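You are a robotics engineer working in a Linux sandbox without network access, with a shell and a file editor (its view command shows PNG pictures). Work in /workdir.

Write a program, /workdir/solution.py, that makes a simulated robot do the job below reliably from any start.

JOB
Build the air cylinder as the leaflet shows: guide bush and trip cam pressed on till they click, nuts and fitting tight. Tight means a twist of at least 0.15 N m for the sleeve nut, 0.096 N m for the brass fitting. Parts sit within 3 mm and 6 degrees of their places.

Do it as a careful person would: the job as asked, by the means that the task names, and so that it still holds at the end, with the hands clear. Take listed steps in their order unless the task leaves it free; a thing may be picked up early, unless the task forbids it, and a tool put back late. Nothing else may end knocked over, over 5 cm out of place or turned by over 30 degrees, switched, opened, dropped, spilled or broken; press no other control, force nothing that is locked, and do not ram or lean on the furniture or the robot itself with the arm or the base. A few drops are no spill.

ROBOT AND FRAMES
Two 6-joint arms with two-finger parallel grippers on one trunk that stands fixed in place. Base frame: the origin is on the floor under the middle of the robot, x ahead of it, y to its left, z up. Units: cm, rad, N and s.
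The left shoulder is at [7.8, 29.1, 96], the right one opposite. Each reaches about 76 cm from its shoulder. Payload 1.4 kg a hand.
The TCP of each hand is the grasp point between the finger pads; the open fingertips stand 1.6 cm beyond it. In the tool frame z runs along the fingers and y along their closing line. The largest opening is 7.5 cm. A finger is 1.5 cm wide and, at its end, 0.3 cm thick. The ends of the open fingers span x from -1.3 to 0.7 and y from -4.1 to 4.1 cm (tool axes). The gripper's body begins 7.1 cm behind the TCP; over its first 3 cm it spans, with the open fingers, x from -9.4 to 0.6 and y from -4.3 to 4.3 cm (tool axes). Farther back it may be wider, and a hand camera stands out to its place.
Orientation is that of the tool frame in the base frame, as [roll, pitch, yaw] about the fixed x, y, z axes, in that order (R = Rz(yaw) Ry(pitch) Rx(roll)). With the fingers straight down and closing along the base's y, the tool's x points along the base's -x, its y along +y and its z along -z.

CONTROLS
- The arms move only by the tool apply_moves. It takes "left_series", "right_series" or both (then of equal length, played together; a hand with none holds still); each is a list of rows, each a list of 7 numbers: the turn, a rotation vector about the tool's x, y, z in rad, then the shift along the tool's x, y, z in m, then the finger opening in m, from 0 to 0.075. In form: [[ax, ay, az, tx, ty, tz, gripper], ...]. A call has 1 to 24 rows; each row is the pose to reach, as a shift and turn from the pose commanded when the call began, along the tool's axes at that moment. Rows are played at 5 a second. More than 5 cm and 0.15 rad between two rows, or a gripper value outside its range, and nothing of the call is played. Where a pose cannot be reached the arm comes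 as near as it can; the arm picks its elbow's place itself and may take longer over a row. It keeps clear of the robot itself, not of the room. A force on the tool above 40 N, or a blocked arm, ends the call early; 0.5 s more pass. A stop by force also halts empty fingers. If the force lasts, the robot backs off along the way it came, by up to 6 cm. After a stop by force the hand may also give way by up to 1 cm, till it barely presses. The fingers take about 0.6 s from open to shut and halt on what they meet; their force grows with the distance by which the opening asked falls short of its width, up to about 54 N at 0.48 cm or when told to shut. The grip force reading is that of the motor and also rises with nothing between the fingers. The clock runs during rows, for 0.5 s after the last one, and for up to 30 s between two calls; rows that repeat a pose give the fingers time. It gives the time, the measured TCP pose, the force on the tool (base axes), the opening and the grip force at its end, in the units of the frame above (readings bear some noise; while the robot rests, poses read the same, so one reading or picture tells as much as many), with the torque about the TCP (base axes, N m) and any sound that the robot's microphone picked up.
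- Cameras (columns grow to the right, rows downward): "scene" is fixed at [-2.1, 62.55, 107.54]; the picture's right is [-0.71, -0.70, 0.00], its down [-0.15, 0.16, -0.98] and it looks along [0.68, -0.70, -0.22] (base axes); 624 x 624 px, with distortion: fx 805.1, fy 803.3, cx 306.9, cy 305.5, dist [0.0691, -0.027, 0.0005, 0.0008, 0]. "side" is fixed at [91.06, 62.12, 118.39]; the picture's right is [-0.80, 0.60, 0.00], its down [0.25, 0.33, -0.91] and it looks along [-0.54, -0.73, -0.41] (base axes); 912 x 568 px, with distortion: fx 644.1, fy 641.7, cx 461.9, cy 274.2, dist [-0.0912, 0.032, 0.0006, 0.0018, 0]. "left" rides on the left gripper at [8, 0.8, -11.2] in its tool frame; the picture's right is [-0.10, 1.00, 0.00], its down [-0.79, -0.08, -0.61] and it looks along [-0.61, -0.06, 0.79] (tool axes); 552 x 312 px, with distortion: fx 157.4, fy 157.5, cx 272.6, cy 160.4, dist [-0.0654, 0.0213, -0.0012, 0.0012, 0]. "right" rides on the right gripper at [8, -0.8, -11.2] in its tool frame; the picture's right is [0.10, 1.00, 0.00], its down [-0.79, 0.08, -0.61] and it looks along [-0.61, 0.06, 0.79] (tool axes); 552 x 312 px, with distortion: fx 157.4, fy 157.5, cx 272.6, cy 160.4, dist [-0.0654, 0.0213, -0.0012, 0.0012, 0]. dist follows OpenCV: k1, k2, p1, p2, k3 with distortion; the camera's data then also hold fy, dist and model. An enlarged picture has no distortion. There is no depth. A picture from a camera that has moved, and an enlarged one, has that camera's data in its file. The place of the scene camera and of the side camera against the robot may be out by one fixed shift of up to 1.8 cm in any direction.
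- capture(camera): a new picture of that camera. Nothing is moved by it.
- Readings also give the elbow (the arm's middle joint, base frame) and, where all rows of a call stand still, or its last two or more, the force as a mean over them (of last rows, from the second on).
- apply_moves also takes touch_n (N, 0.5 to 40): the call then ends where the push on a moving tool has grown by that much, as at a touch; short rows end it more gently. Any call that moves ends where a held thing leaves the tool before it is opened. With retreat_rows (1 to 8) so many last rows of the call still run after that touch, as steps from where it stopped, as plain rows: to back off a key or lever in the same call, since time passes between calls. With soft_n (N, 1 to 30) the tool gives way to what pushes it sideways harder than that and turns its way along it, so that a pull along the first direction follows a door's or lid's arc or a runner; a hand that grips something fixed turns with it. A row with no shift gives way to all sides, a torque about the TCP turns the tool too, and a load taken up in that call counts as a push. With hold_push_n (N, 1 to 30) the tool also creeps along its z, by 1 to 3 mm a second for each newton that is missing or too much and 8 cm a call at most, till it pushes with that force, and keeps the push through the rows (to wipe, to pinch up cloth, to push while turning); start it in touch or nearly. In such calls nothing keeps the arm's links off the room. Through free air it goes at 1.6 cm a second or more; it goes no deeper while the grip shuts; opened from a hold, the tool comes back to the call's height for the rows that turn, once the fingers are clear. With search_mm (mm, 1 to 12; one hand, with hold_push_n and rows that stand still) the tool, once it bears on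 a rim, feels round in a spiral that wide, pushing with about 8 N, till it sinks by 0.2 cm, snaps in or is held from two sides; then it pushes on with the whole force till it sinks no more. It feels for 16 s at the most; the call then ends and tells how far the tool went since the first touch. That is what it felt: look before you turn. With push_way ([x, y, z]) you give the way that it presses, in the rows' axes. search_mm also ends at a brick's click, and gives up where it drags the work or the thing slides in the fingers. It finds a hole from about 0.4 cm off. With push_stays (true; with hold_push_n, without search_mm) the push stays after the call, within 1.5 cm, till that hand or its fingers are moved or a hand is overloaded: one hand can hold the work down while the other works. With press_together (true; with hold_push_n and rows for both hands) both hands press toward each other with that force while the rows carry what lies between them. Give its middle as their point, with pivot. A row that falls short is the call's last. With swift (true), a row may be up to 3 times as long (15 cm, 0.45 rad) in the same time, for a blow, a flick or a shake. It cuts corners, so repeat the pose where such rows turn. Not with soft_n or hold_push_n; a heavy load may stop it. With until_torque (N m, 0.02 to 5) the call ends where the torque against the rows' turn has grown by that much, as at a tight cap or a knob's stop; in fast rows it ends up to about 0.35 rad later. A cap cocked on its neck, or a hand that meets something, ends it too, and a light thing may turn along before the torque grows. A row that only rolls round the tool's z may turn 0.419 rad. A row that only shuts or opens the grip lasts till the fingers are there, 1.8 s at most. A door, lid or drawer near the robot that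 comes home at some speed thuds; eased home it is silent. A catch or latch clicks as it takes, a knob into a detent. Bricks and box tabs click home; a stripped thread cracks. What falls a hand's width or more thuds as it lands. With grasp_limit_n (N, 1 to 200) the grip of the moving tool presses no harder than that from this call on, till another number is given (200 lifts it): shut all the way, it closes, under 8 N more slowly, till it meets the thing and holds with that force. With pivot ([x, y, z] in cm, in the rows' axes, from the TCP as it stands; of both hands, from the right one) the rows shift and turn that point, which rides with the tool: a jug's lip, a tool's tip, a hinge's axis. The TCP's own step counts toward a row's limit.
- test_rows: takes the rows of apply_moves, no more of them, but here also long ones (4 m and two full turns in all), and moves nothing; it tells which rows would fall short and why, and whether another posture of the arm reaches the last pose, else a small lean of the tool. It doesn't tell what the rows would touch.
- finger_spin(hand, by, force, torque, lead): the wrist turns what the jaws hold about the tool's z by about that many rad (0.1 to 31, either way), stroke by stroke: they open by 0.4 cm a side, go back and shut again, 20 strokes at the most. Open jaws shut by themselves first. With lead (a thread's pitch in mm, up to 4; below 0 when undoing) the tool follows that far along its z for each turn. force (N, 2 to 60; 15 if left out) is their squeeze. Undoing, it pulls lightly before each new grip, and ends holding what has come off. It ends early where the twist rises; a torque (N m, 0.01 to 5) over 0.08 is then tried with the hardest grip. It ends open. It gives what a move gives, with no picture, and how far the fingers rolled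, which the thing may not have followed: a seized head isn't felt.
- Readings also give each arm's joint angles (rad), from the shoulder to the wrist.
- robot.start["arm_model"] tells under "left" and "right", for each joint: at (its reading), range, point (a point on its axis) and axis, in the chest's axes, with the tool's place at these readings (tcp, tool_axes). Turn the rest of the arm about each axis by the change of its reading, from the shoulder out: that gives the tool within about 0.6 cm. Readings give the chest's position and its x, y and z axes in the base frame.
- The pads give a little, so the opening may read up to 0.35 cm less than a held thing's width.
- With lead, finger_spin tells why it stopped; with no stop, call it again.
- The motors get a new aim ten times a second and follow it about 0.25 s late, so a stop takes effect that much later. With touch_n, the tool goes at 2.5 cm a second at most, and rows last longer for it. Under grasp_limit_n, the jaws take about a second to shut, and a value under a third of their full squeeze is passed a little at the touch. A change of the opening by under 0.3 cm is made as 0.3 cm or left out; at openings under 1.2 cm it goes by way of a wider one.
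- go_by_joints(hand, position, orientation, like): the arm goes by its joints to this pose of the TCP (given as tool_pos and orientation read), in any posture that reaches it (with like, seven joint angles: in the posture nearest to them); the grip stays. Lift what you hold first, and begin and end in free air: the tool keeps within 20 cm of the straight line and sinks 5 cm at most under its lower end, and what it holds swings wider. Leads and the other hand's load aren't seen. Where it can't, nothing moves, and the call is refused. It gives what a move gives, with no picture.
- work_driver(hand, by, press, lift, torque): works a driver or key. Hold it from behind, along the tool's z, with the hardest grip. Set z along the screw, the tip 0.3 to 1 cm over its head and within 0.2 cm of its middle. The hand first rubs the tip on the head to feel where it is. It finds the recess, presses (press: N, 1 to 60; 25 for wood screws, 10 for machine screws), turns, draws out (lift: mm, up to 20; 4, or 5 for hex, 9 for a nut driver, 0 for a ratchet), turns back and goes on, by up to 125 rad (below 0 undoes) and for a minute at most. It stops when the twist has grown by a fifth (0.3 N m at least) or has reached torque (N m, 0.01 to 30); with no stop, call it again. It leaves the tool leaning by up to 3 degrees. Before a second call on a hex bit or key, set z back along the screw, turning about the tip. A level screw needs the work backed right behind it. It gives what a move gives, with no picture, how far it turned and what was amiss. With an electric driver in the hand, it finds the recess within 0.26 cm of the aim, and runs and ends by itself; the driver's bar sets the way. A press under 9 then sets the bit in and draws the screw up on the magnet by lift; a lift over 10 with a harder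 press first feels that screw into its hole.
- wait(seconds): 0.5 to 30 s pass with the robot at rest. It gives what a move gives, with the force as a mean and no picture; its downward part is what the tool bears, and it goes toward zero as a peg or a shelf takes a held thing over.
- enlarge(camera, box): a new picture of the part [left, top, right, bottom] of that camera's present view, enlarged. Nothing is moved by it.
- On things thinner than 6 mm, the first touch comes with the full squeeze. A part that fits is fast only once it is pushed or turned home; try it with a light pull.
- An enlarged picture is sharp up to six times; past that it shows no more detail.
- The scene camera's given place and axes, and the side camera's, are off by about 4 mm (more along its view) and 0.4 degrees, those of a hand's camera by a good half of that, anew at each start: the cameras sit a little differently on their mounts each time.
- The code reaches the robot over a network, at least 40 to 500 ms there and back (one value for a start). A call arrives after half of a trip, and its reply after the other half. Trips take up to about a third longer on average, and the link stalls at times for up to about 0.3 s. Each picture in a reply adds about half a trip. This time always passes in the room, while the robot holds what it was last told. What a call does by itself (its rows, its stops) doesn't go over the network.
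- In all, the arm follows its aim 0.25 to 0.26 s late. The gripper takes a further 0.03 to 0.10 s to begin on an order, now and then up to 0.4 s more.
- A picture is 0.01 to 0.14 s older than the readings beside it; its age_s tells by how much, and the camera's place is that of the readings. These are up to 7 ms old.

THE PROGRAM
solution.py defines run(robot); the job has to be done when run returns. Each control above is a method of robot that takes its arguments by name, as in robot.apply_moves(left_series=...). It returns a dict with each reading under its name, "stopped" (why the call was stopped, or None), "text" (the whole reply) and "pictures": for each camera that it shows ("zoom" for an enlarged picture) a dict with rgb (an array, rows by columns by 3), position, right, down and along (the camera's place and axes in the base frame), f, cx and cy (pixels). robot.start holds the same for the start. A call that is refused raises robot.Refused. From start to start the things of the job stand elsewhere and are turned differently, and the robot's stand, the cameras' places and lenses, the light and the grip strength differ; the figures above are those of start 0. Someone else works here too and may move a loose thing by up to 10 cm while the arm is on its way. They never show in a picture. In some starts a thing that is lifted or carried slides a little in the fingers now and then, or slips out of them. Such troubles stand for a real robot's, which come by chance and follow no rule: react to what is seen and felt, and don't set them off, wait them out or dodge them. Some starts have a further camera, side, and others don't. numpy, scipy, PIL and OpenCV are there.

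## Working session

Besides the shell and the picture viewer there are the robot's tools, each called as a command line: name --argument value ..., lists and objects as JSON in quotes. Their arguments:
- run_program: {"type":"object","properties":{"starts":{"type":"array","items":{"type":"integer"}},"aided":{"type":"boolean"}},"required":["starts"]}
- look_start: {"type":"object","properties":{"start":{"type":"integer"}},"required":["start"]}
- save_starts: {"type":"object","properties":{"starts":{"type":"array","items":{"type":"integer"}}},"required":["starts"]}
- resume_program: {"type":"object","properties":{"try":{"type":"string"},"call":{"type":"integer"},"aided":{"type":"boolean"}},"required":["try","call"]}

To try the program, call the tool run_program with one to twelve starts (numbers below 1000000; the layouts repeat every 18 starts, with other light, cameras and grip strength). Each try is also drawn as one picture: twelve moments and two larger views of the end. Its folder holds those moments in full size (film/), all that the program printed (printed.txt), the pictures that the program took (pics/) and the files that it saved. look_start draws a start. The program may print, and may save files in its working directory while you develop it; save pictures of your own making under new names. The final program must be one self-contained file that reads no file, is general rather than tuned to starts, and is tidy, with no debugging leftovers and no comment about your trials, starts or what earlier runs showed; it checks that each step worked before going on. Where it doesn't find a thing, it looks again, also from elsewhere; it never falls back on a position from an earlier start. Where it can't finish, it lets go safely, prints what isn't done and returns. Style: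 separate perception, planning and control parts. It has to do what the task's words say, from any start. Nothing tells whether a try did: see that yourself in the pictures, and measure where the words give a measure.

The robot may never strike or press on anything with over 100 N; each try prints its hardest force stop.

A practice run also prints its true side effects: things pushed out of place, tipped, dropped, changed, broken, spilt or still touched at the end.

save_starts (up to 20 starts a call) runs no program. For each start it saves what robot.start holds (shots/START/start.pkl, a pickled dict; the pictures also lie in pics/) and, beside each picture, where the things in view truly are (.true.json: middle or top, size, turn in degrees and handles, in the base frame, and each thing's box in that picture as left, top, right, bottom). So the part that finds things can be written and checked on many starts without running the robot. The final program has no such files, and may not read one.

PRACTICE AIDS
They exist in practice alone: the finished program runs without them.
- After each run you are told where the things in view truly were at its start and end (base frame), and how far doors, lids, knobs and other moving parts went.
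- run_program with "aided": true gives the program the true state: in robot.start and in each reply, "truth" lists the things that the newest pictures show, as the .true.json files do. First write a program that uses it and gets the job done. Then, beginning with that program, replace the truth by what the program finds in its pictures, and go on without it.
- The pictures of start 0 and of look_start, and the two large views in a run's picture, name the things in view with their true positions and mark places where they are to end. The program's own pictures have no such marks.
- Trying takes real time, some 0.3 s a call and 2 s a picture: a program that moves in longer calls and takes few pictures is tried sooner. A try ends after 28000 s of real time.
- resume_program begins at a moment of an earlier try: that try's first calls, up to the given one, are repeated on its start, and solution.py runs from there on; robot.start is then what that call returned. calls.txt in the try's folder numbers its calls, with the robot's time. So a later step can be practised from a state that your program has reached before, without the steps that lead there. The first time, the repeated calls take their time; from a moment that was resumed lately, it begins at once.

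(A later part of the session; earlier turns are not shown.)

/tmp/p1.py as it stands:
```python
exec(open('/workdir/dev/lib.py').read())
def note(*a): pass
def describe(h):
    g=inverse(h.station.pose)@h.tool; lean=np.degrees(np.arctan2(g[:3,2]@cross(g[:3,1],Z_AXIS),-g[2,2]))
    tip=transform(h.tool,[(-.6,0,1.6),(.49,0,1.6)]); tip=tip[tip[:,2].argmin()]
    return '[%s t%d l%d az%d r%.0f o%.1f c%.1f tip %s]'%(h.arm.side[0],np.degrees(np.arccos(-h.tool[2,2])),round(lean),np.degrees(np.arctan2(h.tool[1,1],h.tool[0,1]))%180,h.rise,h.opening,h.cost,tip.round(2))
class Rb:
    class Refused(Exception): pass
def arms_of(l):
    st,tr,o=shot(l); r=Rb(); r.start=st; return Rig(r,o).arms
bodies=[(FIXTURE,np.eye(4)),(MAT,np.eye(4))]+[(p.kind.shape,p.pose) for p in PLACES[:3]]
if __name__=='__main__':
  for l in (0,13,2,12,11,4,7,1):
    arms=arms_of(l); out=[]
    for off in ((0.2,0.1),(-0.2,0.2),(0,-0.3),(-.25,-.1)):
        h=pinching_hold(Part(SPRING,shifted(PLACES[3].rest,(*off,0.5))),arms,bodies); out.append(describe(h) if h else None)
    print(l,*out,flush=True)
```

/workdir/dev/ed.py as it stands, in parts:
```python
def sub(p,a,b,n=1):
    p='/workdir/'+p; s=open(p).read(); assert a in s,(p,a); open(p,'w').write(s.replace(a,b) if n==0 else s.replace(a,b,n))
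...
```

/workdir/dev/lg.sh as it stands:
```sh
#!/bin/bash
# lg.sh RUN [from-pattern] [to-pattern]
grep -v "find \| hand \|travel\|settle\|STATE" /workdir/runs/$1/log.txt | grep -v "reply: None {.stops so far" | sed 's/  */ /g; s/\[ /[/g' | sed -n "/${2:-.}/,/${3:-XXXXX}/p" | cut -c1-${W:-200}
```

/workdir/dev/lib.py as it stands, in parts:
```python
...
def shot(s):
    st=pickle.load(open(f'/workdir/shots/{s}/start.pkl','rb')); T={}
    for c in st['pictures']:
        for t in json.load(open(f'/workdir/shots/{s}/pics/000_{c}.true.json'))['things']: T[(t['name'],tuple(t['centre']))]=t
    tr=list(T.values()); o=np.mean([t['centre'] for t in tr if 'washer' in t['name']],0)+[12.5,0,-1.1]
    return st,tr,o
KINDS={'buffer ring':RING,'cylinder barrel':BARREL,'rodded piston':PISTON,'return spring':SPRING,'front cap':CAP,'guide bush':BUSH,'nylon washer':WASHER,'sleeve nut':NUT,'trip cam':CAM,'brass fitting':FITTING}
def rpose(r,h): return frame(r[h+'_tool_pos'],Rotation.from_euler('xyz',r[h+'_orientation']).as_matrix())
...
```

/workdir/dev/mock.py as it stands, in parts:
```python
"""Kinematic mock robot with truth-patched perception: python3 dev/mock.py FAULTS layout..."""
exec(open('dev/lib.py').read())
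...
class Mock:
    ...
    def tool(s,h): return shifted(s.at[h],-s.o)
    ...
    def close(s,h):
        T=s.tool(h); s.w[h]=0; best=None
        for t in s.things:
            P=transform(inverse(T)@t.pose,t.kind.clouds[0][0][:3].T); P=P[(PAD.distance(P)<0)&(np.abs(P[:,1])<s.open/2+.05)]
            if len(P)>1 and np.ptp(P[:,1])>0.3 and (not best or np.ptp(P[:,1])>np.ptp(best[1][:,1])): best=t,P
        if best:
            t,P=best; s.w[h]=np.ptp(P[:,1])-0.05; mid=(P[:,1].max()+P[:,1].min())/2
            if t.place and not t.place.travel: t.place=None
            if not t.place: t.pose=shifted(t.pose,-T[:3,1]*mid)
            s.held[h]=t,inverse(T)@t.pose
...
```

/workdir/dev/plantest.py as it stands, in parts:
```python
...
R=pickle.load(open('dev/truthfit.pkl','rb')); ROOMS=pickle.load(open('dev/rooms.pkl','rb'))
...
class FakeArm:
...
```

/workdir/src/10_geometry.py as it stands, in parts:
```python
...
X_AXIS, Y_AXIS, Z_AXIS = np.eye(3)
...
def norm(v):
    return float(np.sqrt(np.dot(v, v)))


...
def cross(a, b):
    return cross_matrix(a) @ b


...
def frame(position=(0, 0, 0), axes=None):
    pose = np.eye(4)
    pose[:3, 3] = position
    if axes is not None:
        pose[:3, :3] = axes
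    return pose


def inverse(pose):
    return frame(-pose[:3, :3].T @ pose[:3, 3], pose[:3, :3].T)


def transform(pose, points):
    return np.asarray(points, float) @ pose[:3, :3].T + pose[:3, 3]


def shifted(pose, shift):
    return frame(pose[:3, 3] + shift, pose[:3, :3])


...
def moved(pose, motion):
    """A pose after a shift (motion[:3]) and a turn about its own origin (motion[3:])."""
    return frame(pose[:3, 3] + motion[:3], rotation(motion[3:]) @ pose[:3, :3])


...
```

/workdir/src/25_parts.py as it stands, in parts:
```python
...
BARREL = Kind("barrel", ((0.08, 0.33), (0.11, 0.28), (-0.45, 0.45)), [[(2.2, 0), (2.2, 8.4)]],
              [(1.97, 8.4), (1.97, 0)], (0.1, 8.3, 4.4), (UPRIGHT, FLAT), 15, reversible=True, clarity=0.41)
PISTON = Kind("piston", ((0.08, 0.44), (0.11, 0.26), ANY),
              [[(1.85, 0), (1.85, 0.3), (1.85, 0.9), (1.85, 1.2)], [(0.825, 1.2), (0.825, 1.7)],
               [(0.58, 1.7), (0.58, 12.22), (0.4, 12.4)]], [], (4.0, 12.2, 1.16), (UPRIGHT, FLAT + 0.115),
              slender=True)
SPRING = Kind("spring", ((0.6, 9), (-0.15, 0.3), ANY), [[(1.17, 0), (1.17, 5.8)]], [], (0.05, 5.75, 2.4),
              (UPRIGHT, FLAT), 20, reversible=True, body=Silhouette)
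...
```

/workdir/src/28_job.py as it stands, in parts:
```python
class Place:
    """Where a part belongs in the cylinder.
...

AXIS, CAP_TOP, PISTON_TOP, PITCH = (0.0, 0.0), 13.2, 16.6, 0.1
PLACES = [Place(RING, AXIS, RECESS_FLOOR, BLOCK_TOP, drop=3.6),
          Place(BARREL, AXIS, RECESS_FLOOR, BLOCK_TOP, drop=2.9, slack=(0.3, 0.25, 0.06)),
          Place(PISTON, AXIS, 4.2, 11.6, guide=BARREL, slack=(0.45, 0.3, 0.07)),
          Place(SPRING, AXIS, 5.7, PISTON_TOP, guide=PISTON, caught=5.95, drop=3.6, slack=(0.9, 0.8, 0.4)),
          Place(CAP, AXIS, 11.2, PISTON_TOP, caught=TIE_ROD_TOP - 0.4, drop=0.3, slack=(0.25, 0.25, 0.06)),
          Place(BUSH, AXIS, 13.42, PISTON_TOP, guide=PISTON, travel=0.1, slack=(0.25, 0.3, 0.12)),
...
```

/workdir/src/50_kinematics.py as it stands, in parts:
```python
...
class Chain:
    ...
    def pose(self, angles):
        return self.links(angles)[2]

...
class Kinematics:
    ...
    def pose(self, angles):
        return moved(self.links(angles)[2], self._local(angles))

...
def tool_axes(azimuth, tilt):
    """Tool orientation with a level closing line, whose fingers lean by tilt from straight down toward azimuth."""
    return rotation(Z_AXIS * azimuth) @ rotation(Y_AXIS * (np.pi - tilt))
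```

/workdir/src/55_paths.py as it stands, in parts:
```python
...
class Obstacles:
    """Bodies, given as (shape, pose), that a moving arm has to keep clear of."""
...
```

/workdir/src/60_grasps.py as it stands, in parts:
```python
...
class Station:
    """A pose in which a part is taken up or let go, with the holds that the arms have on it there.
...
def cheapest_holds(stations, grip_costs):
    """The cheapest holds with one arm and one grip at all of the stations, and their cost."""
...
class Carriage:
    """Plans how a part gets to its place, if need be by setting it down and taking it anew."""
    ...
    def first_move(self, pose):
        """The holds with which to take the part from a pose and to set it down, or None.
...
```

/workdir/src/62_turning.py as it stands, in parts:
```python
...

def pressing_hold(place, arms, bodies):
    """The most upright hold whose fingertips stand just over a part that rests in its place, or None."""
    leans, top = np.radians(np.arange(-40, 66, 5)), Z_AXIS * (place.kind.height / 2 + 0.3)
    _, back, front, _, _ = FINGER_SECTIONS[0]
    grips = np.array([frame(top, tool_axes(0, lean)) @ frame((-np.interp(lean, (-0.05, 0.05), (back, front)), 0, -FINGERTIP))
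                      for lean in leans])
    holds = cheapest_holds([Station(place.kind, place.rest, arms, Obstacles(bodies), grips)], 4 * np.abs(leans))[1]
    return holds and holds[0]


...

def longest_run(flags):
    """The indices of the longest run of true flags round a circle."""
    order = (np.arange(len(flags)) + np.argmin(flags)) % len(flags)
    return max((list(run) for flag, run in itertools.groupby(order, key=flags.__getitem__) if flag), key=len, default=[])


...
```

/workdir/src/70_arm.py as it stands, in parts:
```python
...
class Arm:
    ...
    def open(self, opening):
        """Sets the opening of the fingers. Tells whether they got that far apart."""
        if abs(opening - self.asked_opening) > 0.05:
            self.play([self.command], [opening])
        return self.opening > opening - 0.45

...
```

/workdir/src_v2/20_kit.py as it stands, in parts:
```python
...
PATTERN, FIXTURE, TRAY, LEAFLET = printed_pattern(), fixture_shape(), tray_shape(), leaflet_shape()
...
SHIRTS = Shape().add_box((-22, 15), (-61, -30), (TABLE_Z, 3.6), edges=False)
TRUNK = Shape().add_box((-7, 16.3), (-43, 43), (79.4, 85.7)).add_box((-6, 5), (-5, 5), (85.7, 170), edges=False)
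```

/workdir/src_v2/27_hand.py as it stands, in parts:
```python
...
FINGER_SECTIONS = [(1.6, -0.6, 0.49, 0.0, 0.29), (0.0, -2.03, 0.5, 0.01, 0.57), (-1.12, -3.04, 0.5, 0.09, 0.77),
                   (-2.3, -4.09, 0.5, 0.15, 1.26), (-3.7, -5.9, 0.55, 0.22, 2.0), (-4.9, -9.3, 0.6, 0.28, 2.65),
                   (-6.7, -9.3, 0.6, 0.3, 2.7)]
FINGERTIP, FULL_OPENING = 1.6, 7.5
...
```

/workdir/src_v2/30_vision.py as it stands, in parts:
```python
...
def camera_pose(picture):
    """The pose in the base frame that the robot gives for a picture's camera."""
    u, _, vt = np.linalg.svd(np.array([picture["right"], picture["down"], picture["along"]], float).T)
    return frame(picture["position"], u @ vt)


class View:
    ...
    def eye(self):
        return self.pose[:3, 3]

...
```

```bash
cd /workdir && cat dev/ed.py && python3 - <<'E'
exec(open('dev/ed.py').read())
s=open('src/62_turning.py').read()
a=s.index('def pressing_hold'); b=s.index('def longest_run')
s=s[:a]+'''def fingertip_hold(kind, pose, height, arms, bodies):
    """The most upright hold on an upright part, with the fingertips' lowest corners at a height by its axis; or None."""
    leans, point = np.radians(np.arange(-40, 66, 5)), Z_AXIS * (height - pose[2, 3])
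    _, back, front, _, _ = FINGER_SECTIONS[0]
    corners = [(np.interp(lean, (-0.05, 0.05), (back, front)), 0, FINGERTIP) for lean in leans]
    grips = np.array([frame(point, tool_axes(0, lean)) @ inverse(frame(corner)) for lean, corner in zip(leans, corners)])
    holds = cheapest_holds([Station(kind, frame(pose[:3, 3]), arms, Obstacles(bodies), grips)], 4 * np.abs(leans))[1]
    return holds and holds[0]


def pressing_hold(place, arms, bodies):
    """A hold whose fingertips stand just over a part that rests in its place, or None."""
    return fingertip_hold(place.kind, place.rest, place.rest[2, 3] + place.kind.height / 2 + 0.3, arms, bodies)


def pinching_hold(spring, arms, bodies):
    """A hold on the end of the spring that stands out of the barrel, whose rim the fingertips will graze; or None."""
    return fingertip_hold(SPRING, shifted(spring.pose, Z_AXIS * 0.2), BARREL_TOP + 0.22, arms, bodies)


'''+s[b:]
open('src/62_turning.py','w').write(s)
sub('src/28_job.py','AXIS, CAP_TOP, PISTON_TOP, PITCH = (0.0, 0.0), 13.2, 16.6, 0.1','AXIS, BARREL_TOP, CAP_TOP, PISTON_TOP, PITCH = (0.0, 0.0), 11.6, 13.2, 16.6, 0.1')
sub('src/28_job.py','Place(PISTON, AXIS, 4.2, 11.6,','Place(PISTON, AXIS, 4.2, BARREL_TOP,')
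sub('dev/mock.py',"        for t in s.things:\n            P=transform(inverse(T)@t.pose","        for t in s.things:\n            if t.kind is BARREL and t.place and transform(T,[(-.6,0,1.6),(.49,0,1.6)])[:,2].min()>11.2: continue\n            P=transform(inverse(T)@t.pose")
E
export OMP_NUM_THREADS=1 OPENBLAS_NUM_THREADS=1; time python3 /tmp/p1.py; cat src/37_finding.py src/35_fitting.py
```

```text
def sub(p,a,b,n=1):
    p='/workdir/'+p; s=open(p).read(); assert a in s,(p,a); open(p,'w').write(s.replace(a,b) if n==0 else s.replace(a,b,n))
def between(p,a,b,new):
    p='/workdir/'+p; s=open(p).read(); i=s.index(a); j=s.index(b,i+1) if b else len(s); open(p,'w').write(s[:i]+new+s[j:])
0 [l t45 l45 az59 r12 o3.1 c2.0 tip [ 0.2   0.1  11.82]] [l t45 l45 az44 r12 o3.8 c1.6 tip [-0.2   0.2  11.82]] [l t50 l50 az30 r12 o3.8 c1.6 tip [ 0.   -0.3  11.82]] [l t50 l50 az30 r12 o3.8 c1.7 tip [-0.25 -0.1  11.82]]
13 [r t40 l40 az135 r12 o3.8 c1.7 tip [ 0.2   0.1  11.82]] [r t35 l35 az120 r12 o3.1 c2.1 tip [-0.2   0.2  11.82]] [r t35 l35 az105 r12 o3.1 c1.9 tip [ 0.   -0.3  11.82]] [r t35 l35 az120 r12 o3.1 c1.9 tip [-0.25 -0.1  11.82]]
2 [l t35 l35 az90 r12 o3.8 c1.7 tip [ 0.2   0.1  11.82]] [l t35 l35 az44 r12 o3.8 c1.5 tip [-0.2   0.2  11.82]] [l t35 l-35 az120 r12 o3.8 c1.9 tip [ 0.   -0.3  11.82]] [l t35 l35 az30 r12 o3.1 c1.9 tip [-0.25 -0.1  11.82]]
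12 [r t40 l40 az135 r12 o3.8 c1.7 tip [ 0.2   0.1  11.82]] [l t40 l40 az44 r12 o3.8 c1.6 tip [-0.2   0.2  11.82]] [l t40 l40 az30 r12 o3.1 c2.0 tip [ 0.   -0.3  11.82]] [r t40 l40 az135 r12 o3.8 c1.8 tip [-0.25 -0.1  11.82]]
11 [r t35 l35 az135 r12 o3.8 c1.7 tip [ 0.2   0.1  11.82]] [r t35 l35 az135 r12 o3.1 c1.9 tip [-0.2   0.2  11.82]] [r t35 l35 az105 r12 o3.1 c1.9 tip [ 0.   -0.3  11.82]] [r t35 l35 az135 r12 o3.8 c1.8 tip [-0.25 -0.1  11.82]]
4 [l t29 l30 az59 r12 o3.1 c1.8 tip [ 0.2   0.1  11.82]] [l t29 l30 az44 r12 o3.8 c1.4 tip [-0.2   0.2  11.82]] [l t35 l-35 az120 r12 o3.8 c1.2 tip [ 0.   -0.3  11.82]] [r t29 l30 az135 r12 o3.8 c1.7 tip [-0.25 -0.1  11.82]]
7 [r t15 l15 az135 r12 o3.8 c1.7 tip [ 0.2   0.1  11.82]] [r t15 l15 az105 r12 o3.8 c1.7 tip [-0.2   0.2  11.82]] [r t15 l15 az135 r12 o3.1 c1.9 tip [ 0.   -0.3  11.82]] [r t15 l15 az75 r12 o3.1 c1.8 tip [-0.25 -0.1  11.82]]
1 [r t15 l15 az135 r12 o3.8 c1.7 tip [ 0.2   0.1  11.82]] [r t15 l15 az105 r12 o3.8 c1.7 tip [-0.2   0.2  11.82]] [r t20 l20 az0 r12 o3.8 c1.5 tip [-0.   -0.3  11.82]] [r t15 l15 az75 r12 o3.1 c1.8 tip [-0.25 -0.1  11.82]]


def mat_colour(views):
    """The logarithm of the mat's colour in views of one camera, or None where they show little of it."""
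    xs, ys = np.meshgrid(np.arange(*MAT_X) + 0.5, np.arange(*MAT_Y) + 0.5)
    points, colours = np.c_[xs.ravel(), ys.ravel(), np.zeros(xs.size)], []
    for view in views:
        pixels = view.project(points)
        colours.append(sample(view.rgb, pixels[None])[0][view.shows(pixels)].astype(float))
    colours = np.log(np.vstack(colours) + 6)
    colours = colours[(colours[:, 1] - colours[:, 0] > 0.15) & (colours[:, 1] - colours[:, 2] > -0.02)]
    return np.median(colours, 0) if len(colours) > 20 else None


def tint_of(colours, reference):
    """Redness, blueness and brightness of colours against a reference."""
    red, green, blue = np.moveaxis(np.log(colours.astype(np.float32) + 6) - reference.astype(np.float32), -1, 0)
    return np.stack([red - green, blue - green, green], -1)


class ColourVolume:
    """For a grid of places over the table: how well the views agree that they have a part's colour."""

    STEP = 0.45

    def __init__(self, views, low, high, solids):
        self.low, self.shape = np.array(low, float), np.ceil(np.subtract(high, low) / self.STEP).astype(int)
        points = self.low + np.indices(self.shape).reshape(3, -1).T * self.STEP
        self.open = points[:, 2] > floor_under(points) + 0.1
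        self.points, self.groups = points, []
        self.fill(solids)
        references = {camera: mat_colour([view for view in views if view.camera == camera])
                      for camera in {view.camera for view in views}}
        for eye in {tuple(view.eye) for view in views if references[view.camera] is not None}:
            group = sorted((view for view in views if tuple(view.eye) == eye), key=lambda view: view.focal[0])
            colours, seen = np.zeros((len(points), 3), np.uint8), np.zeros(len(points), bool)
            for view in group:
                pixels = view.project(points)
                shown = np.flatnonzero(view.shows(pixels))
                column, row = (pixels[shown] + 0.5).astype(int).T
                colours[shown], seen[shown] = cv2.blur(view.rgb, (3, 3))[row, column] if view.focal[0] > 300 else view.rgb[row, column], True
            self.groups.append((group[0], tint_of(colours, references[group[0].camera]), seen))

    def fill(self, bodies, margin=0.15):
        """Rules out the places within bodies."""
        for shape, pose in bodies:
            for hull in shape.hulls:
                corners = transform(pose, hull.corners)
                first = np.clip((corners.min(0) - margin - self.low) // self.STEP, 0, self.shape).astype(int)
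                last = np.clip((corners.max(0) + margin - self.low) // self.STEP + 1, 0, self.shape).astype(int)
                near = np.arange(len(self.open)).reshape(self.shape)[tuple(map(slice, first, last))].ravel()
                self.open[near[hull.distance(transform(inverse(pose), self.points[near])) < margin]] = False

    def agreement(self, kind, bodies):
        """For each place the share of the views that see a part's colour there, squared; and as much
        for those places alone whose colour the bodies behind them cannot account for."""
        matches = np.array([seen & ((tints >= kind.tint[:, 0]) & (tints <= kind.tint[:, 1])).all(1)
                            for _, tints, seen in self.groups])
        likely = np.flatnonzero(self.open & (matches.sum(0) >= max(2, len(matches) // 3)))
        agreement, witnesses = np.zeros((2, len(self.points)), np.float32)
        clear = np.array([seen[likely] for _, _, seen in self.groups])
        for shown, (view, _, _) in zip(clear, self.groups):
            shown[shown] = ~hidden_by([*view.blockers, *bodies], self.points[likely[shown]], view.eye)
        agreement[likely] = ((matches[:, likely] & clear).sum(0) / (clear.sum(0) + 0.6)) ** 2
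        for match, (view, _, _) in zip(matches, self.groups):
            which = np.flatnonzero(match & (agreement > 0.25))
            behind = view.eye + (self.points[which] - view.eye) * view.eye[2] / (view.eye[2] - self.points[which, 2:])
            witnesses[which] += not kind.grey or (
                ~hidden_by([*view.blockers, *bodies], behind, view.eye, -0.3) & (TABLE.distance(behind - Z_AXIS) < 0))
        return agreement.reshape(self.shape), agreement * (witnesses >= 2)

    def look_up(self, values, points):
        cells = ((points - self.low) / self.STEP + 0.5).astype(np.int32)
        inside = ((cells >= 0) & (cells < self.shape)).all(-1)
        return np.where(inside, values.take(cells @ np.array(values.strides, np.int32) // values.itemsize, mode="clip"), 0)


def floor_under(points):
    """Height of the table, the mat or the base plate under points."""
    x, y = points[..., 0], points[..., 1]
    on_mat = (x > MAT_X[0]) & (x < MAT_X[1]) & (np.abs(y) < MAT_Y[1])
    return np.where((np.abs(x) < PLATE[0]) & (np.abs(y) < PLATE[1]), PLATE[2], np.where(on_mat, 0, TABLE_Z))


def height_over_floor(kind, pose):
    points = placed(pose, kind.clouds)[0][0][:3].T
    return float((points[:, 2] - floor_under(points)).min())


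class PartFinder:
    """Finds loose parts: by their colour where they may be, and by their edges how they lie.

    It looks for them on the table, or else perched anywhere on the cylinder.
    """

    LEAST_MERIT, SURE_MERIT = 0.6, 0.85
    OVER_TABLE, ROUND_CYLINDER = ((-25.5, -33, -0.55), (32, 38, 13)), ((-6, -10, 1.65), (6, 6, 21))

    def __init__(self, views, bodies, perched=False):
        self.views, self.bodies, self.perched, self.random = views, list(bodies), perched, np.random.default_rng(0)
        self.volume = ColourVolume(views, *(self.ROUND_CYLINDER if perched else self.OVER_TABLE), bodies)

    def find(self, kind, count):
        """The poses of up to so many parts of a kind. Later searches take them as known."""
        (agreement, seeds), found, poses = self.volume.agreement(kind, self.bodies), [], []
        seeds = agreement.ravel() if self.perched else seeds
        proposals = self.propose(kind, agreement, seeds) if seeds.any() else []
        proposals = [pose for pose, score in proposals if score > 0.4 * proposals[0][1]]
        while proposals and len(found) < count + 6 and sum(merit > self.SURE_MERIT for _, merit in found) < count:
            near = [norm(transform(pose, kind.heart) - transform(proposals[0], kind.heart)) < 2.0 for pose in proposals]
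            found.append(self.confirm(kind, agreement, list(itertools.compress(proposals, near))))
            proposals = [pose for pose, done in zip(proposals, near) if not done]
        note("find", kind.name, self.perched, trace_found(self, found))
        for pose, merit in sorted(found, key=lambda entry: -entry[1]):
            apart = all(norm(pose[:3, 3] - other[:3, 3]) > 1.5 for other in poses)
            if merit > self.LEAST_MERIT and len(poses) < count and apart:
                poses.append(pose)
                self.bodies.append((kind.shape, pose))
                self.volume.fill(self.bodies[-1:], 0.35)
        return poses

    def hover(self, kind, pose):
        """How far a pose is above where the part would lie."""
        return 0.0 if self.perched else height_over_floor(kind, pose)

    def filling(self, kind, agreement, places, axes):
        """How much more of its colour there is within a part than round it, for many poses."""
        inner, outer = (self.volume.look_up(agreement, places[:, None] + probes @ axes.transpose(0, 2, 1)).mean(1)
                        for probes in (kind.core, kind.shell))
        return inner - outer

    def propose(self, kind, agreement, seeds):
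        """Poses on the table in which a part would fill a patch of its colour, with their scores."""
        random, feet = self.random, kind.corners[::1 + len(kind.corners) // 40]

        def rate(places, axes):
            if not self.perched:
                lowest = places[:, None] + feet @ axes.transpose(0, 2, 1)
                places = places + Z_AXIS * (floor_under(lowest) - lowest[..., 2]).max(1)[:, None]
            return places, self.filling(kind, agreement, places, axes)

        weights, count, tries = seeds.astype(float) ** 2, int(4000 * kind.radius), 12
        tilts = np.where(random.random(count) < 0.6, random.choice(kind.rests, count), np.arccos(random.uniform(-1, 1, count)))
        axes = Rotation.from_euler("ZYZ", np.c_[random.uniform(0, 7, count), tilts, random.uniform(0, 7, count)]).as_matrix()
        places, scores = rate(self.volume.points[random.choice(len(weights), count, p=weights / weights.sum())]
                              - np.einsum("nij,nj->ni", axes, random.choice(kind.core, count)), axes)
        best = distinct(kind, places, axes, scores, 150)
        places, axes, scores = places[best], axes[best], scores[best]
        for spread in (0.5, 0.5, 0.35, 0.25, 0.15) if best else ():
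            turns = random.normal(size=(len(places) * tries, 3)) * spread * (0.6 / kind.radius if kind.radius > 3 else 0)
            new_axes = Rotation.from_rotvec(turns).as_matrix() @ axes.repeat(tries, 0)
            new_places, new_scores = rate(places.repeat(tries, 0) + random.normal(size=turns.shape) * spread, new_axes)
            pick = new_scores.reshape(-1, tries).argmax(1) + np.arange(len(places)) * tries
            better = new_scores[pick] > scores
            for old, new in ((places, new_places), (axes, new_axes), (scores, new_scores)):
                old[better] = new[pick][better]
        return [(frame(places[i], axes[i]), scores[i]) for i in distinct(kind, places, axes, scores, 120)]

    def confirm(self, kind, agreement, poses):
        """The best pose that a fit from about these poses leads to, and its merit."""
        def merit(fit):
            filling = self.filling(kind, agreement, fit.pose[None, :3, 3], fit.pose[None, :3, :3])[0]
            return (fit.share / kind.clarity * min(1, fit.expected / 60) * np.clip(filling / 0.3, 0, 1) ** 0.5
                    * (1 - 0.4 * np.clip((abs(self.hover(kind, fit.pose)) - 0.1) / 0.5, 0, 1)))

        def rough(start):
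            heart = frame(kind.heart)
            start = fit_part(kind.bulk, start @ heart, views[:5], (0.7, 0.45, 0.25), loose, pixel_spacing=6)
            if kind.heart.any():
                return fit_part(kind.shape, start.pose @ inverse(heart), views[:5], (1.0, 0.5, 0.25), loose, pixel_spacing=8)
            return start

        def polish(starts):
            return max((fit_part(kind.shape, fit.pose, views, (0.3, 0.2, 0.12, 0.07), loose)
                        for fit in sorted(map(rough, starts), key=merit)[-2:]), key=merit)

        centre, loose = transform(poses[0], kind.heart), stiffness(0.6, 0.35)
        views = views_for(kind, self.views, frame(centre, poses[0][:3, :3]), self.bodies)
        resting = [rotation(Z_AXIS * azimuth) @ rotation(Y_AXIS * rest) for rest in kind.rests
                   for azimuth in (kind.SPINS[::3] if 0 < rest < np.pi else [0] if kind.round else kind.SPINS[:6])]
        best = polish(poses[:5] + [frame(centre - axes @ kind.heart, axes) for axes in resting])
        for attempt in range(4):
            if merit(best) < 0.35 or (attempt > 0 and merit(best) > self.SURE_MERIT):
                break
            flips = [best.pose @ frame(2 * kind.heart + Z_AXIS * shift, rotation(X_AXIS * np.pi))
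                     for shift in (-1, -0.5, 0, 0.5, 1)]
            nudges = [moved(best.pose, self.random.normal(size=6) * np.repeat([0.4, 0.7 / kind.radius], 3)) for _ in range(6)]
            nudges.append(shifted(best.pose, -Z_AXIS * self.hover(kind, best.pose)))
            best = max(best, polish(nudges if attempt else flips), key=merit)
        return best.pose, merit(best)


def distinct(kind, places, axes, scores, most):
    """Indices of the best poses, leaving out those much like a better one."""
    chosen, scores, hearts = [], scores.copy(), places + axes @ kind.heart
    while len(chosen) < most and scores.max(initial=0) > 0:
        best = int(np.argmax(scores))
        chosen.append(best)
        near = np.linalg.norm(hearts - hearts[best], axis=1) < 1.5
        likeness = axes[:, :, 2] @ axes[best, :, 2]
        scores[near] *= 0.93
        scores[near & ((np.abs(likeness) if kind.reversible else likeness) > 0.87)] = 0
    return chosen


# =============================================================================================
# Perception: the parts
# =============================================================================================

def views_of(views, point, radius, occluders):
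    """Of each group of views from one place the one that shows a ball best, the sharpest first.

    Their blockers are all the bodies that may hide some of the ball.
    """
    best = {}
    for view in views:
        scale, pixel = view.scale_at(point), view.project(point)
        margin = min(pixel.min(), (view.size - 1 - pixel).min()) / scale
        merit = scale * np.clip(0.5 + 0.5 * margin / radius, 0, 1) ** 2
        if margin > -0.3 * radius and merit > best.get(tuple(view.eye), (0, None))[0]:
            best[tuple(view.eye)] = merit, copy.copy(view)
    for _, view in best.values():
        view.blockers = [(shape, pose) for shape, pose in [*view.blockers, *occluders]
                         if shape.hulls_between(*transform(inverse(pose), [view.eye, point]), radius + 1)]
    return [view for _, view in sorted(best.values(), key=lambda entry: -entry[0])]


def fill_coils(view, pose):
    """Makes a view show the red coils of a spring as one solid, since only that has a steady outline."""
    red, green, blue = np.log(cv2.GaussianBlur(view.rgb.astype(np.float32), (0, 0), 0.7) + 12).transpose(2, 0, 1)
    redness = np.clip(red - green + np.minimum(blue - green, 0.1), 0, 0.35)
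    low, high = view.project(transform(pose, np.outer((-0.6, 0.6), Z_AXIS)))
    reach = np.clip((high - low) / 2, -60, 60).round().astype(int)
    stroke = cv2.line(np.zeros(2 * np.abs(reach[::-1]) + 1, np.uint8), np.abs(reach) - reach, np.abs(reach) + reach, 1)
    view.tone = np.dstack([250 * cv2.morphologyEx(redness, cv2.MORPH_CLOSE, stroke)] * 3)


def views_for(kind, views, pose, occluders):
    """The views to fit a part of a kind to, when it is about at a pose. The spring shows through the barrel."""
    occluders = [body for body in occluders if kind is not SPRING or body[0] is not BARREL.shape]
    views = views_of(views, pose[:3, 3], kind.radius, occluders)
    for view in views if kind is SPRING else ():
        fill_coils(view, pose)
    return views


def fit_part(shape, pose, views, tolerances, information, prior=None, pixel_spacing=4):
    """Fits a part's edges to the views. information is that of the prior pose, or else of pose."""
    def find_marks(candidate, tolerance):
        return [marks for view in views
                for marks in body_marks(view, shape, candidate, [], tolerance, pixel_spacing=pixel_spacing)]

    return align(pose, find_marks, tolerances, information, prior)


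def refit(kind, pose, views, occluders, shift, turn, axes=None):
    """Finds a part that should be at a pose, to within these spreads along and about the given axes.

    Gives the Fit and its merit, which is about 1 where the edges are as clear as usual, and 0 where
    so little of the part is in sight that anything might pass for it.
    """
    def merit(fit):
        return fit.share / kind.clarity * min(1, fit.expected / 60)

    views, information = views_for(kind, views, pose, occluders), stiffness(shift, turn, axes)
    tolerances = narrowing(min(0.6, 1.5 * np.max(shift) + 0.5 * np.max(turn) * kind.radius), 0.05)
    best = fit_part(kind.shape, pose, views, tolerances, information)
    scatter, random = np.linalg.cholesky(np.linalg.inv(information)), np.random.default_rng(0)
    for _ in range(10):
        if merit(best) > 0.95:
            break
        start = moved(pose, 1.5 * scatter @ random.normal(size=6))
        best = max(best, fit_part(kind.shape, start, views, tolerances, information, pose), key=merit)
    trace_fit(kind, best, views)
    in_sight = any(len(visible_edges(view, kind.shape, best.pose, [], 0.1)[0]) > 40 for view in views)
    return best, merit(best) * in_sight


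def likeliest(kind, poses, views, occluders, shift, turn):
    """Refits a part to poses, the most probable first, till one is plainly right. Gives a pose and its merit."""
    found = []
    for pose in poses:
        fit, merit = refit(kind, pose, views, occluders, shift, turn)
        if not found or merit > found[-1][1] + 0.08:
            found.append((fit.pose, merit))
        if merit > 0.88:
            break
    return found[-1]
real	0m20.191s
user	0m19.987s
sys	0m0.156s
```

```bash
cd /workdir && cat dev/plantest.py dev/lib.py; W=170 dev/lg.sh 023_start13 "STEP 6 " | head -30; grep "find guide" runs/023_start13/log.txt | cut -c1-300
```

```text
exec(open('dev/lib.py').read())
R=pickle.load(open('dev/truthfit.pkl','rb')); ROOMS=pickle.load(open('dev/rooms.pkl','rb'))
def note(*a): pass
class FakeArm:
    def __init__(s,st,side,o):
        s.side=side; s.chain=Chain(st['arm_model'][side],np.array(st['chest position'],float)); s.kinematics=Kinematics(s.chain,o); s.body=ArmBody(s.kinematics,np.copysign(.8,s.chain.base[1])); s.shunned=[]
def describe(h):
    g=inverse(h.station.pose)@h.tool; lean=np.degrees(np.arctan2(g[:3,2]@cross(g[:3,1],Z_AXIS),-g[2,2]))
    return '%s t%d l%d r%.0f c%.1f'%(h.arm.side[0],np.degrees(np.arccos(-h.tool[2,2])),round(lean),h.rise,h.cost)
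V=os.environ.get("V")
def job(s):
    st,tr,o=shot(s%18); arms=[FakeArm(st,h,o) for h in('left','right')]; out=[]
    room=[(FIXTURE,np.eye(4)),(SHIRTS,np.eye(4)),*zip((TRUNK,TRAY,LEAFLET),ROOMS[s])]
    parts=[[KINDS[r[0]],r[1],None] for r in R[s]]; T0=time.time()
    bodies=lambda p: room+[(q[0].shape,q[1]) for q in parts if q is not p]
    def stroke(p,pl,h):
        t0=time.time(); S=best_stroke(pl,h,arms,bodies(p))
        return ' <NO STROKE>' if not S else ' <%.1f %s%s>'%(S.start-S.end,describe(S.hold).split(' l')[0].replace(' ',''),' %.0fs'%(time.time()-t0) if V else '')
    for i,pl in enumerate(PLACES[:int(os.environ.get("N",99))]):
        p=min((p for p in parts if p[0] is pl.kind and not p[2]),key=lambda p:norm(p[1][:3,3]-pl.pose[:3,3])); t0=time.time()
        C=Carriage(pl,arms,bodies(p)); h=C.first_move(p[1])
        d=pl.kind.name.split()[-1][:4]+(' NONE' if not h else ' %.1f'%sum(a.cost+b.cost for a,b in C.log)+('' if len(C.log)==1 else 'x%d'%len(C.log))+' t%d'%np.degrees(np.arccos(-C.log[-1][1].tool[2,2])))
        if h:
            drop=C.log[-1][1].station.pose[2,3]-pl.rest[2,3]
            if drop>0.01: d+=' d%.1f'%drop
            if h[0].station.pose[2,3]-p[1][2,3]>0.1: d+=' GRAZE'
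        if h and V: d+=' %.0fs '%(time.time()-t0)+' | '.join(describe(a)+' > '+describe(b) for a,b in C.log)
        if pl.twist: d+=stroke(p,pl,pl.travel)
        elif pl.travel:
            H=pressing_hold(pl,arms,bodies(p)); d+=' <press %s>'%(describe(H) if H else 'NONE')
        p[1],p[2]=pl.pose,pl
        if i==13:
            d+=' TIGHTEN'+''.join(stroke(q,q[2],0.15) for q in parts if q[0] is NUT)
        out.append(d+('\n' if V else ''))
    print(s%18,'x%d'%o[0],'%.0fs'%(time.time()-T0),', '.join(out),flush=True)
if __name__=='__main__':
  import multiprocessing as mp
  with mp.Pool(2) as p: p.map(job,[int(a) for a in sys.argv[1:]] or range(18,36),1)
import sys, glob, pickle, json, time, os
from PIL import Image
for _f in sorted(glob.glob('/workdir/src/*.py')): exec(compile(open(_f).read(),_f,'exec'))
np.set_printoptions(precision=3,suppress=True,linewidth=200)
def dots(view,X,im=None,scale=1,col=(255,0,255),r=10):
    if im is None: im=cv2.resize(view.rgb,None,fx=scale,fy=scale,interpolation=cv2.INTER_CUBIC)
    for u in (view.project(X)+0.5)*scale-0.5:
        if abs(u).max()<5e3: cv2.circle(im,(int(round(u[0]*16)),int(round(u[1]*16))),r,col,-1,cv2.LINE_AA,4)
    return im
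def show(view,bodies,scale=1,im=None,col=(255,0,255),px=5,occ=()):
    for b in bodies:
        X,_=visible_edges(view,*b,[o for o in list(bodies)+list(occ) if o is not b],np.clip(px/scale/view.scale_at(b[1][:3,3]),0.04,0.8)); im=dots(view,X,im,scale,col)
    return im
def sheet(ims,cols,path='/tmp/a.png',width=None):
    h=max(i.shape[0] for i in ims); w=max(i.shape[1] for i in ims); rows=-(-len(ims)//cols); W=np.zeros((rows*h,cols*w,3),np.uint8)
    for k,i in enumerate(ims): W[k//cols*h:k//cols*h+i.shape[0],k%cols*w:k%cols*w+i.shape[1]]=i
    if width: W=cv2.resize(W,None,fx=width/W.shape[1],fy=width/W.shape[1],interpolation=cv2.INTER_AREA)
    Image.fromarray(W).save(path)
def label(im,t): cv2.putText(im,str(t),(5,18),0,0.6,(255,255,0),2); return im
def shot(s):
    st=pickle.load(open(f'/workdir/shots/{s}/start.pkl','rb')); T={}
    for c in st['pictures']:
        for t in json.load(open(f'/workdir/shots/{s}/pics/000_{c}.true.json'))['things']: T[(t['name'],tuple(t['centre']))]=t
    tr=list(T.values()); o=np.mean([t['centre'] for t in tr if 'washer' in t['name']],0)+[12.5,0,-1.1]
    return st,tr,o
KINDS={'buffer ring':RING,'cylinder barrel':BARREL,'rodded piston':PISTON,'return spring':SPRING,'front cap':CAP,'guide bush':BUSH,'nylon washer':WASHER,'sleeve nut':NUT,'trip cam':CAM,'brass fitting':FITTING}
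def rpose(r,h): return frame(r[h+'_tool_pos'],Rotation.from_euler('xyz',r[h+'_orientation']).as_matrix())
def crop(V,X,rad,out=200,bodies=()):
    u=V.project(X); s=max(8,rad*V.scale_at(X)); k=out/(2*s)
    im=cv2.warpAffine(V.rgb,np.array([[k,0,out/2-k*u[0]],[0,k,out/2-k*u[1]]]),(out,out),flags=cv2.INTER_CUBIC)
    for b in bodies:
        P,_=visible_edges(V,*b,[],rad/25)
        for q in (V.project(P)-u)*k+out/2:
            if abs(q).max()<2e3: cv2.circle(im,(int(q[0]*16),int(q[1]*16)),8,(255,0,255),-1,cv2.LINE_AA,4)
    return im
def note(*a): print(*a)
def trace_fit(*a): pass
def dict_view(d):
    bl=[]
    for hs,p in d['blockers']:
        s=Shape()
        for h in hs: s.add_hull(h)
        bl.append((s,p))
    return View(d['camera'],d,d['pose'],bl)
def survey(s):
    d=pickle.load(open(glob.glob(f'/workdir/runs/0[01]?_start{s}/survey.pkl')[-1] if s not in(19,31) else f'/workdir/runs/009_start{s}/survey.pkl','rb'))
    return d,[dict_view(v) for v in d['views']]
def trace_way(c,w): c.log=w
def trace_found(f,found):
    f.log=[(round(float(m),2),p[:3,3].round(1).tolist(),p[:3,2].round(1).tolist()) for p,m in found]; return f.log
def run_pictures(run):
    """call number -> (name, lazy picture)"""
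    d=f'/workdir/runs/{run}'; fs=sorted((f for f in glob.glob(d+'/pics/*.json') if not os.path.basename(f).startswith('000')),key=lambda f:int(os.path.basename(f).split('_')[0]))
    ns=[int(l.split()[0]) for l in open(d+'/calls.txt') if l.split()[-1] in('capture','enlarge')]
    assert abs(len(fs)-len(ns))<2,(len(fs),len(ns)); return dict(zip(ns,fs))
def load_picture(f):
    p=json.load(open(f)); p['rgb']=np.array(Image.open(f[:-5]+'.png').convert('RGB')); return p
def load_job(path,robot=None):
    names={'buffer ring': RING, 'cylinder barrel': BARREL, 'rodded piston': PISTON, 'return spring': SPRING, 'front cap': CAP,'guide bush': BUSH, 'nylon washer': WASHER, 'sleeve nut': NUT, 'trip cam': CAM, 'brass fitting': FITTING}
    shared=dict(enumerate([*names.values(), *[k.shape for k in names.values()], FIXTURE, SHIRTS, TRUNK, TRAY, LEAFLET, MAT, TABLE, PALM,*FINGERS.values(), *PLACES]))
    class U(pickle.Unpickler):
        def persistent_load(self,key): return robot if key=='robot' else globals()[key[6:]] if key.startswith('class ') else shared[int(key)]
    return U(open(path,'rb')).load()
def load_cases(pattern):
    names=list(KINDS.values()); shared=dict(enumerate([*names, *[k.shape for k in names], FIXTURE, SHIRTS, TRUNK, TRAY, LEAFLET, MAT, TABLE, PALM,*FINGERS.values(), *PLACES]))
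    class U(pickle.Unpickler):
        def persistent_load(self,key): return globals()[key[6:]] if key.startswith('class ') else shared[int(key)]
    C=[c for f in sorted(glob.glob(f'/workdir/cases/{pattern}.pkl')) for c in U(open(f,'rb')).load()]
    return sorted(C,key=lambda c:(c['run'],c['n']))
def case_views(c):
    vs=[copy.copy(v) for v in c['views']]
    for v in vs: v.rgb=np.array(Image.open(v.file[:-5]+'.png').convert('RGB')); v.tone=16*np.sqrt(v.rgb.astype(np.float32)+4)
    return vs
def truth_of(c,pose=None):
    pose=c['pose'] if pose is None else pose
    return min(c['truth'],key=lambda t:norm(t[0]-pose[:3,3])) if c['truth'] else (np.full(3,np.nan),0,0)
1126 527 #343 STEP 6 press on the guide bush
1126 527 #343 misfit guide bush 134.49 
1160 527 #343 misfit guide bush 134.49 
1160 527 #343 SETBACK no way is found to bring the guide bush to its place
1247 610 #395 check washer merit 1.37 n 244 [-12.502 7.807 1.071]
1247 610 #395 check washer merit 1.29 n 287 [-12.509 2.609 1.073]
1247 610 #395 check washer merit 1.38 n 271 [-12.5 -2.587 1.077]
1247 610 #395 check washer merit 1.37 n 301 [-12.504 -7.798 1.079]
1248 610 #395 check sleeve nut merit 1.07 n 518 [-13.837 11.418 1.06 ]
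1248 610 #395 check sleeve nut merit 1.08 n 624 [-12.808 -19.525 1.068]
1248 610 #395 check sleeve nut merit 0.96 n 752 [-10.022 -11.715 1.08 ]
1248 610 #395 check sleeve nut merit 0.98 n 771 [-8.808 0.997 1.08 ]
1249 610 #395 check trip cam merit 1.37 n 403 [-2.29 -24.894 1.217]
1249 610 #395 check brass fitting merit 1.05 n 587 [11.341 -12.443 0.871]
1254 610 #395 misfit guide bush 134.45 
1273 610 #395 misfit guide bush 134.45 
1273 610 #395 SETBACK no way is found to bring the guide bush to its place
1358 694 #447 check washer merit 1.37 n 225 [-12.499 7.801 1.078]
1358 694 #447 check washer merit 1.29 n 315 [-12.51 2.607 1.076]
1359 694 #447 check washer merit 1.38 n 289 [-12.506 -2.591 1.08 ]
1359 694 #447 check washer merit 1.44 n 306 [-12.511 -7.792 1.08 ]
1359 694 #447 check sleeve nut merit 1.08 n 515 [-13.843 11.409 1.068]
1359 694 #447 check sleeve nut merit 1.00 n 585 [-12.822 -19.531 1.083]
1360 694 #447 check sleeve nut merit 0.93 n 742 [-10.008 -11.721 1.075]
1362 694 #447 check sleeve nut merit 0.95 n 782 [-8.809 0.998 1.083]
1362 694 #447 check trip cam merit 1.36 n 441 [-2.288 -24.896 1.217]
1362 694 #447 check brass fitting merit 1.04 n 580 [11.353 -12.432 0.884]
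1369 694 #447 misfit guide bush 134.41 
1393 694 #447 misfit guide bush 134.41 
1393 694 #447 SETBACK no way is found to bring the guide bush to its place
 173   59 #53 find guide bush False [(1.11, [-23.7, 23.8, 0.1], [-0.0, -0.1, -1.0])]
1254  610 #395 find guide bush False [(1.08, [-23.7, 23.8, 0.1], [-0.0, -0.1, -1.0])]
1369  694 #447 find guide bush False [(1.05, [-23.8, 23.8, 0.1], [-0.0, -0.1, -1.0])]
1507  791 #497 find guide bush False [(1.12, [-23.8, 23.8, 0.1], [0.0, -0.0, -1.0])]
1629  880 #548 find guide bush False [(1.06, [-23.8, 23.8, 0.1], [-0.0, -0.0, -1.0])]
1742  971 #598 find guide bush False [(1.11, [-23.8, 23.8, 0.1], [0.0, -0.1, -1.0])]
1854 1058 #648 find guide bush False [(1.11, [-23.8, 23.8, 0.1], [-0.0, -0.1, -1.0])]
1969 1143 #698 find guide bush False [(1.11, [-23.8, 23.8, 0.1], [0.0, -0.0, -1.0])]
2090 1234 #750 find guide bush False [(1.12, [-23.8, 23.8, 0.1], [-0.0, -0.0, -1.0])]
2201 1322 #802 find guide bush False [(1.08, [-23.8, 23.8, 0.1], [0.0, -0.0, -1.0])]
```

```bash
cd /workdir && cat > /tmp/p2.py <<'E'
exec(open('/workdir/dev/plantest.py').read().split("def job")[0])
def describe(h):
    g=inverse(h.station.pose)@h.tool; lean=np.degrees(np.arctan2(g[:3,2]@cross(g[:3,1],Z_AXIS),-g[2,2]))
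    return '[%s t%d l%d r%.0f c%.1f at %s tilt %d]'%(h.arm.side[0],np.degrees(np.arccos(-h.tool[2,2])),round(lean),h.rise,h.cost,h.station.pose[:3,3].round(1),np.degrees(np.arccos(h.station.pose[2,2])))
def setup(s,upto):
    st,tr,o=shot(s%18); arms=[FakeArm(st,h,o) for h in('left','right')]
    room=[(FIXTURE,np.eye(4)),(SHIRTS,np.eye(4)),*zip((TRUNK,TRAY,LEAFLET),ROOMS[s])]
    parts=[[KINDS[r[0]],r[1],None] for r in R[s]]
    for i,pl in enumerate(PLACES[:upto+1]):
        p=min((p for p in parts if p[0] is pl.kind and not p[2]),key=lambda p:norm(p[1][:3,3]-pl.pose[:3,3]))
        if i<upto: p[1],p[2]=pl.pose,pl
    return arms,room+[(q[0].shape,q[1]) for q in parts if q is not p],pl,p[1]
if __name__=='__main__':
  arms,bodies,pl,pose=setup(31,5); print(pose, arms[0].kinematics.base[:3,3], bodies[2][1][:3,3])
  rng=np.random.default_rng(0)
  for i in range(4):
    q=moved(pose,rng.normal(size=6)*[.05,.05,.04,.04,.04,0]*(i>0)); t0=time.time()
    C=Carriage(pl,arms,bodies); h=C.first_move(q)
    print(q[:3,3],q[:3,2],'%.0fs'%(time.time()-t0),h and ' | '.join(describe(a)+' > '+describe(b) for a,b in C.log),flush=True)
E
export OMP_NUM_THREADS=1 OPENBLAS_NUM_THREADS=1; python3 /tmp/p2.py
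```

```text
[[ -1.      0.     -0.011 -23.735]
 [  0.001   0.997  -0.084  23.809]
 [  0.011  -0.084  -0.996   0.083]
 [  0.      0.      0.      1.   ]] [-59.1  14.  -74.8] [-59.141  14.195 -74.816]Traceback (most recent call last):
  File "/tmp/p2.py", line 18, in <module>
    C=Carriage(pl,arms,bodies); h=C.first_move(q)
                                  ~~~~~~~~~~~~^^^
  File "/workdir/src/60_grasps.py", line 251, in first_move
    cost, holds = self.search(starts, self.rests(self.arms, grips), goals, grip_costs)
                  ~~~~~~~~~~~^^^^^^^^^^^^^^^^^^^^^^^^^^^^^^^^^^^^^^^^^^^^^^^^^^^^^^^^^
  File "/workdir/src/60_grasps.py", line 300, in search
    steps[a, b] = cheapest_holds([stations[a], stations[b]], grip_costs)
                  ~~~~~~~~~~~~~~^^^^^^^^^^^^^^^^^^^^^^^^^^^^^^^^^^^^^^^^
  File "/workdir/src/60_grasps.py", line 192, in cheapest_holds
    if all(station.hold(*choice) for station in stations[::-1]):
       ~~~^^^^^^^^^^^^^^^^^^^^^^^^^^^^^^^^^^^^^^^^^^^^^^^^^^^^^
  File "/workdir/src/60_grasps.py", line 192, in <genexpr>
    if all(station.hold(*choice) for station in stations[::-1]):
           ~~~~~~~~~~~~^^^^^^^^^
  File "/workdir/src/60_grasps.py", line 134, in hold
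    hold = self.examine(self.arms[arm_index], self.tools[grip, spin], guesses[spin])
  File "/workdir/src/60_grasps.py", line 150, in examine
    eye = (shifted(tool, Z_AXIS * rise) @ arm.mount)[:3, 3]
                                          ^^^^^^^^^
AttributeError: 'FakeArm' object has no attribute 'mount'
```

```bash
cd /workdir && python3 - <<'E'
exec(open('dev/ed.py').read())
sub('dev/plantest.py',"s.shunned=[]","s.shunned=[]; s.mount=inverse(rpose(st,side))@camera_pose(st['pictures'][side])")
E
export OMP_NUM_THREADS=1 OPENBLAS_NUM_THREADS=1; python3 /tmp/p2.py; python3 - <<'E'
exec(open('/workdir/dev/lib.py').read())
for s in (13,15,0,11):
    st,tr,o=shot(s); print(s,o,[ (t['name'],(t['centre']-o).round(1),t['tilt']) for t in tr if t['name'] in('guide bush','trip cam') or 'table' in t['name']])
E
```

```text
[[ -1.      0.     -0.011 -23.735]
 [  0.001   0.997  -0.084  23.809]
 [  0.011  -0.084  -0.996   0.083]
 [  0.      0.      0.      1.   ]] [-59.1  14.  -74.8] [-59.141  14.195 -74.816]
[-23.735  23.809   0.083] [-0.011 -0.084 -0.996] 5s [l t35 l140 r2 c0.1 at [-23.7  23.8   0.3] tilt 175] > [l t50 l140 r2 c0.2 at [-5.5 18.   1.1] tilt 90] | [l t14 l90 r2 c0.7 at [-5.5 18.   1.1] tilt 90] > [l t90 l90 r5 c1.7 at [ 0.   0.  14.5] tilt 0]
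[-23.67   23.856   0.054] [ 0.014 -0.134 -0.991] 5s [l t33 l140 r4 c0.0 at [-23.7  23.9   0.3] tilt 172] > [l t50 l140 r2 c0.2 at [-5.5 18.   1.1] tilt 90] | [l t14 l90 r2 c0.7 at [-5.5 18.   1.1] tilt 90] > [l t90 l90 r5 c1.7 at [ 0.   0.  14.5] tilt 0]
[-23.852  23.798   0.033] [ 0.01  -0.113 -0.994] 4s [l t34 l140 r4 c0.1 at [-23.9  23.8   0.3] tilt 173] > [l t50 l140 r2 c0.2 at [-5.5 18.   1.1] tilt 90] | [l t14 l90 r2 c0.7 at [-5.5 18.   1.1] tilt 90] > [l t90 l90 r5 c1.7 at [ 0.   0.  14.5] tilt 0]
[-23.715  23.861   0.077] [ 0.015 -0.029 -0.999] 21s None
13 [ 59.1 -14.   74.8] [('guide bush', array([-23.7,  23.8,   0.1]), 180), ('trip cam', array([ -2.3, -24.9,   1.2]), 0)]
15 [44.1  1.  74.8] [('guide bush', array([-0.3, 30.4,  0.1]), 180), ('trip cam', array([-11.2, -22.3,   1.2]), 0)]
0 [59.1  1.  74.8] [('guide bush', array([-7.3, 17.8,  0.9]), 0), ('trip cam', array([-23.5,  -6.9,   0.4]), 123)]
11 [54.1 -4.  74.8] [('guide bush', array([ 7. , 23.1,  0.9]), 0), ('trip cam', array([-18.1,  -9.4,   1.2]), 0)]
```

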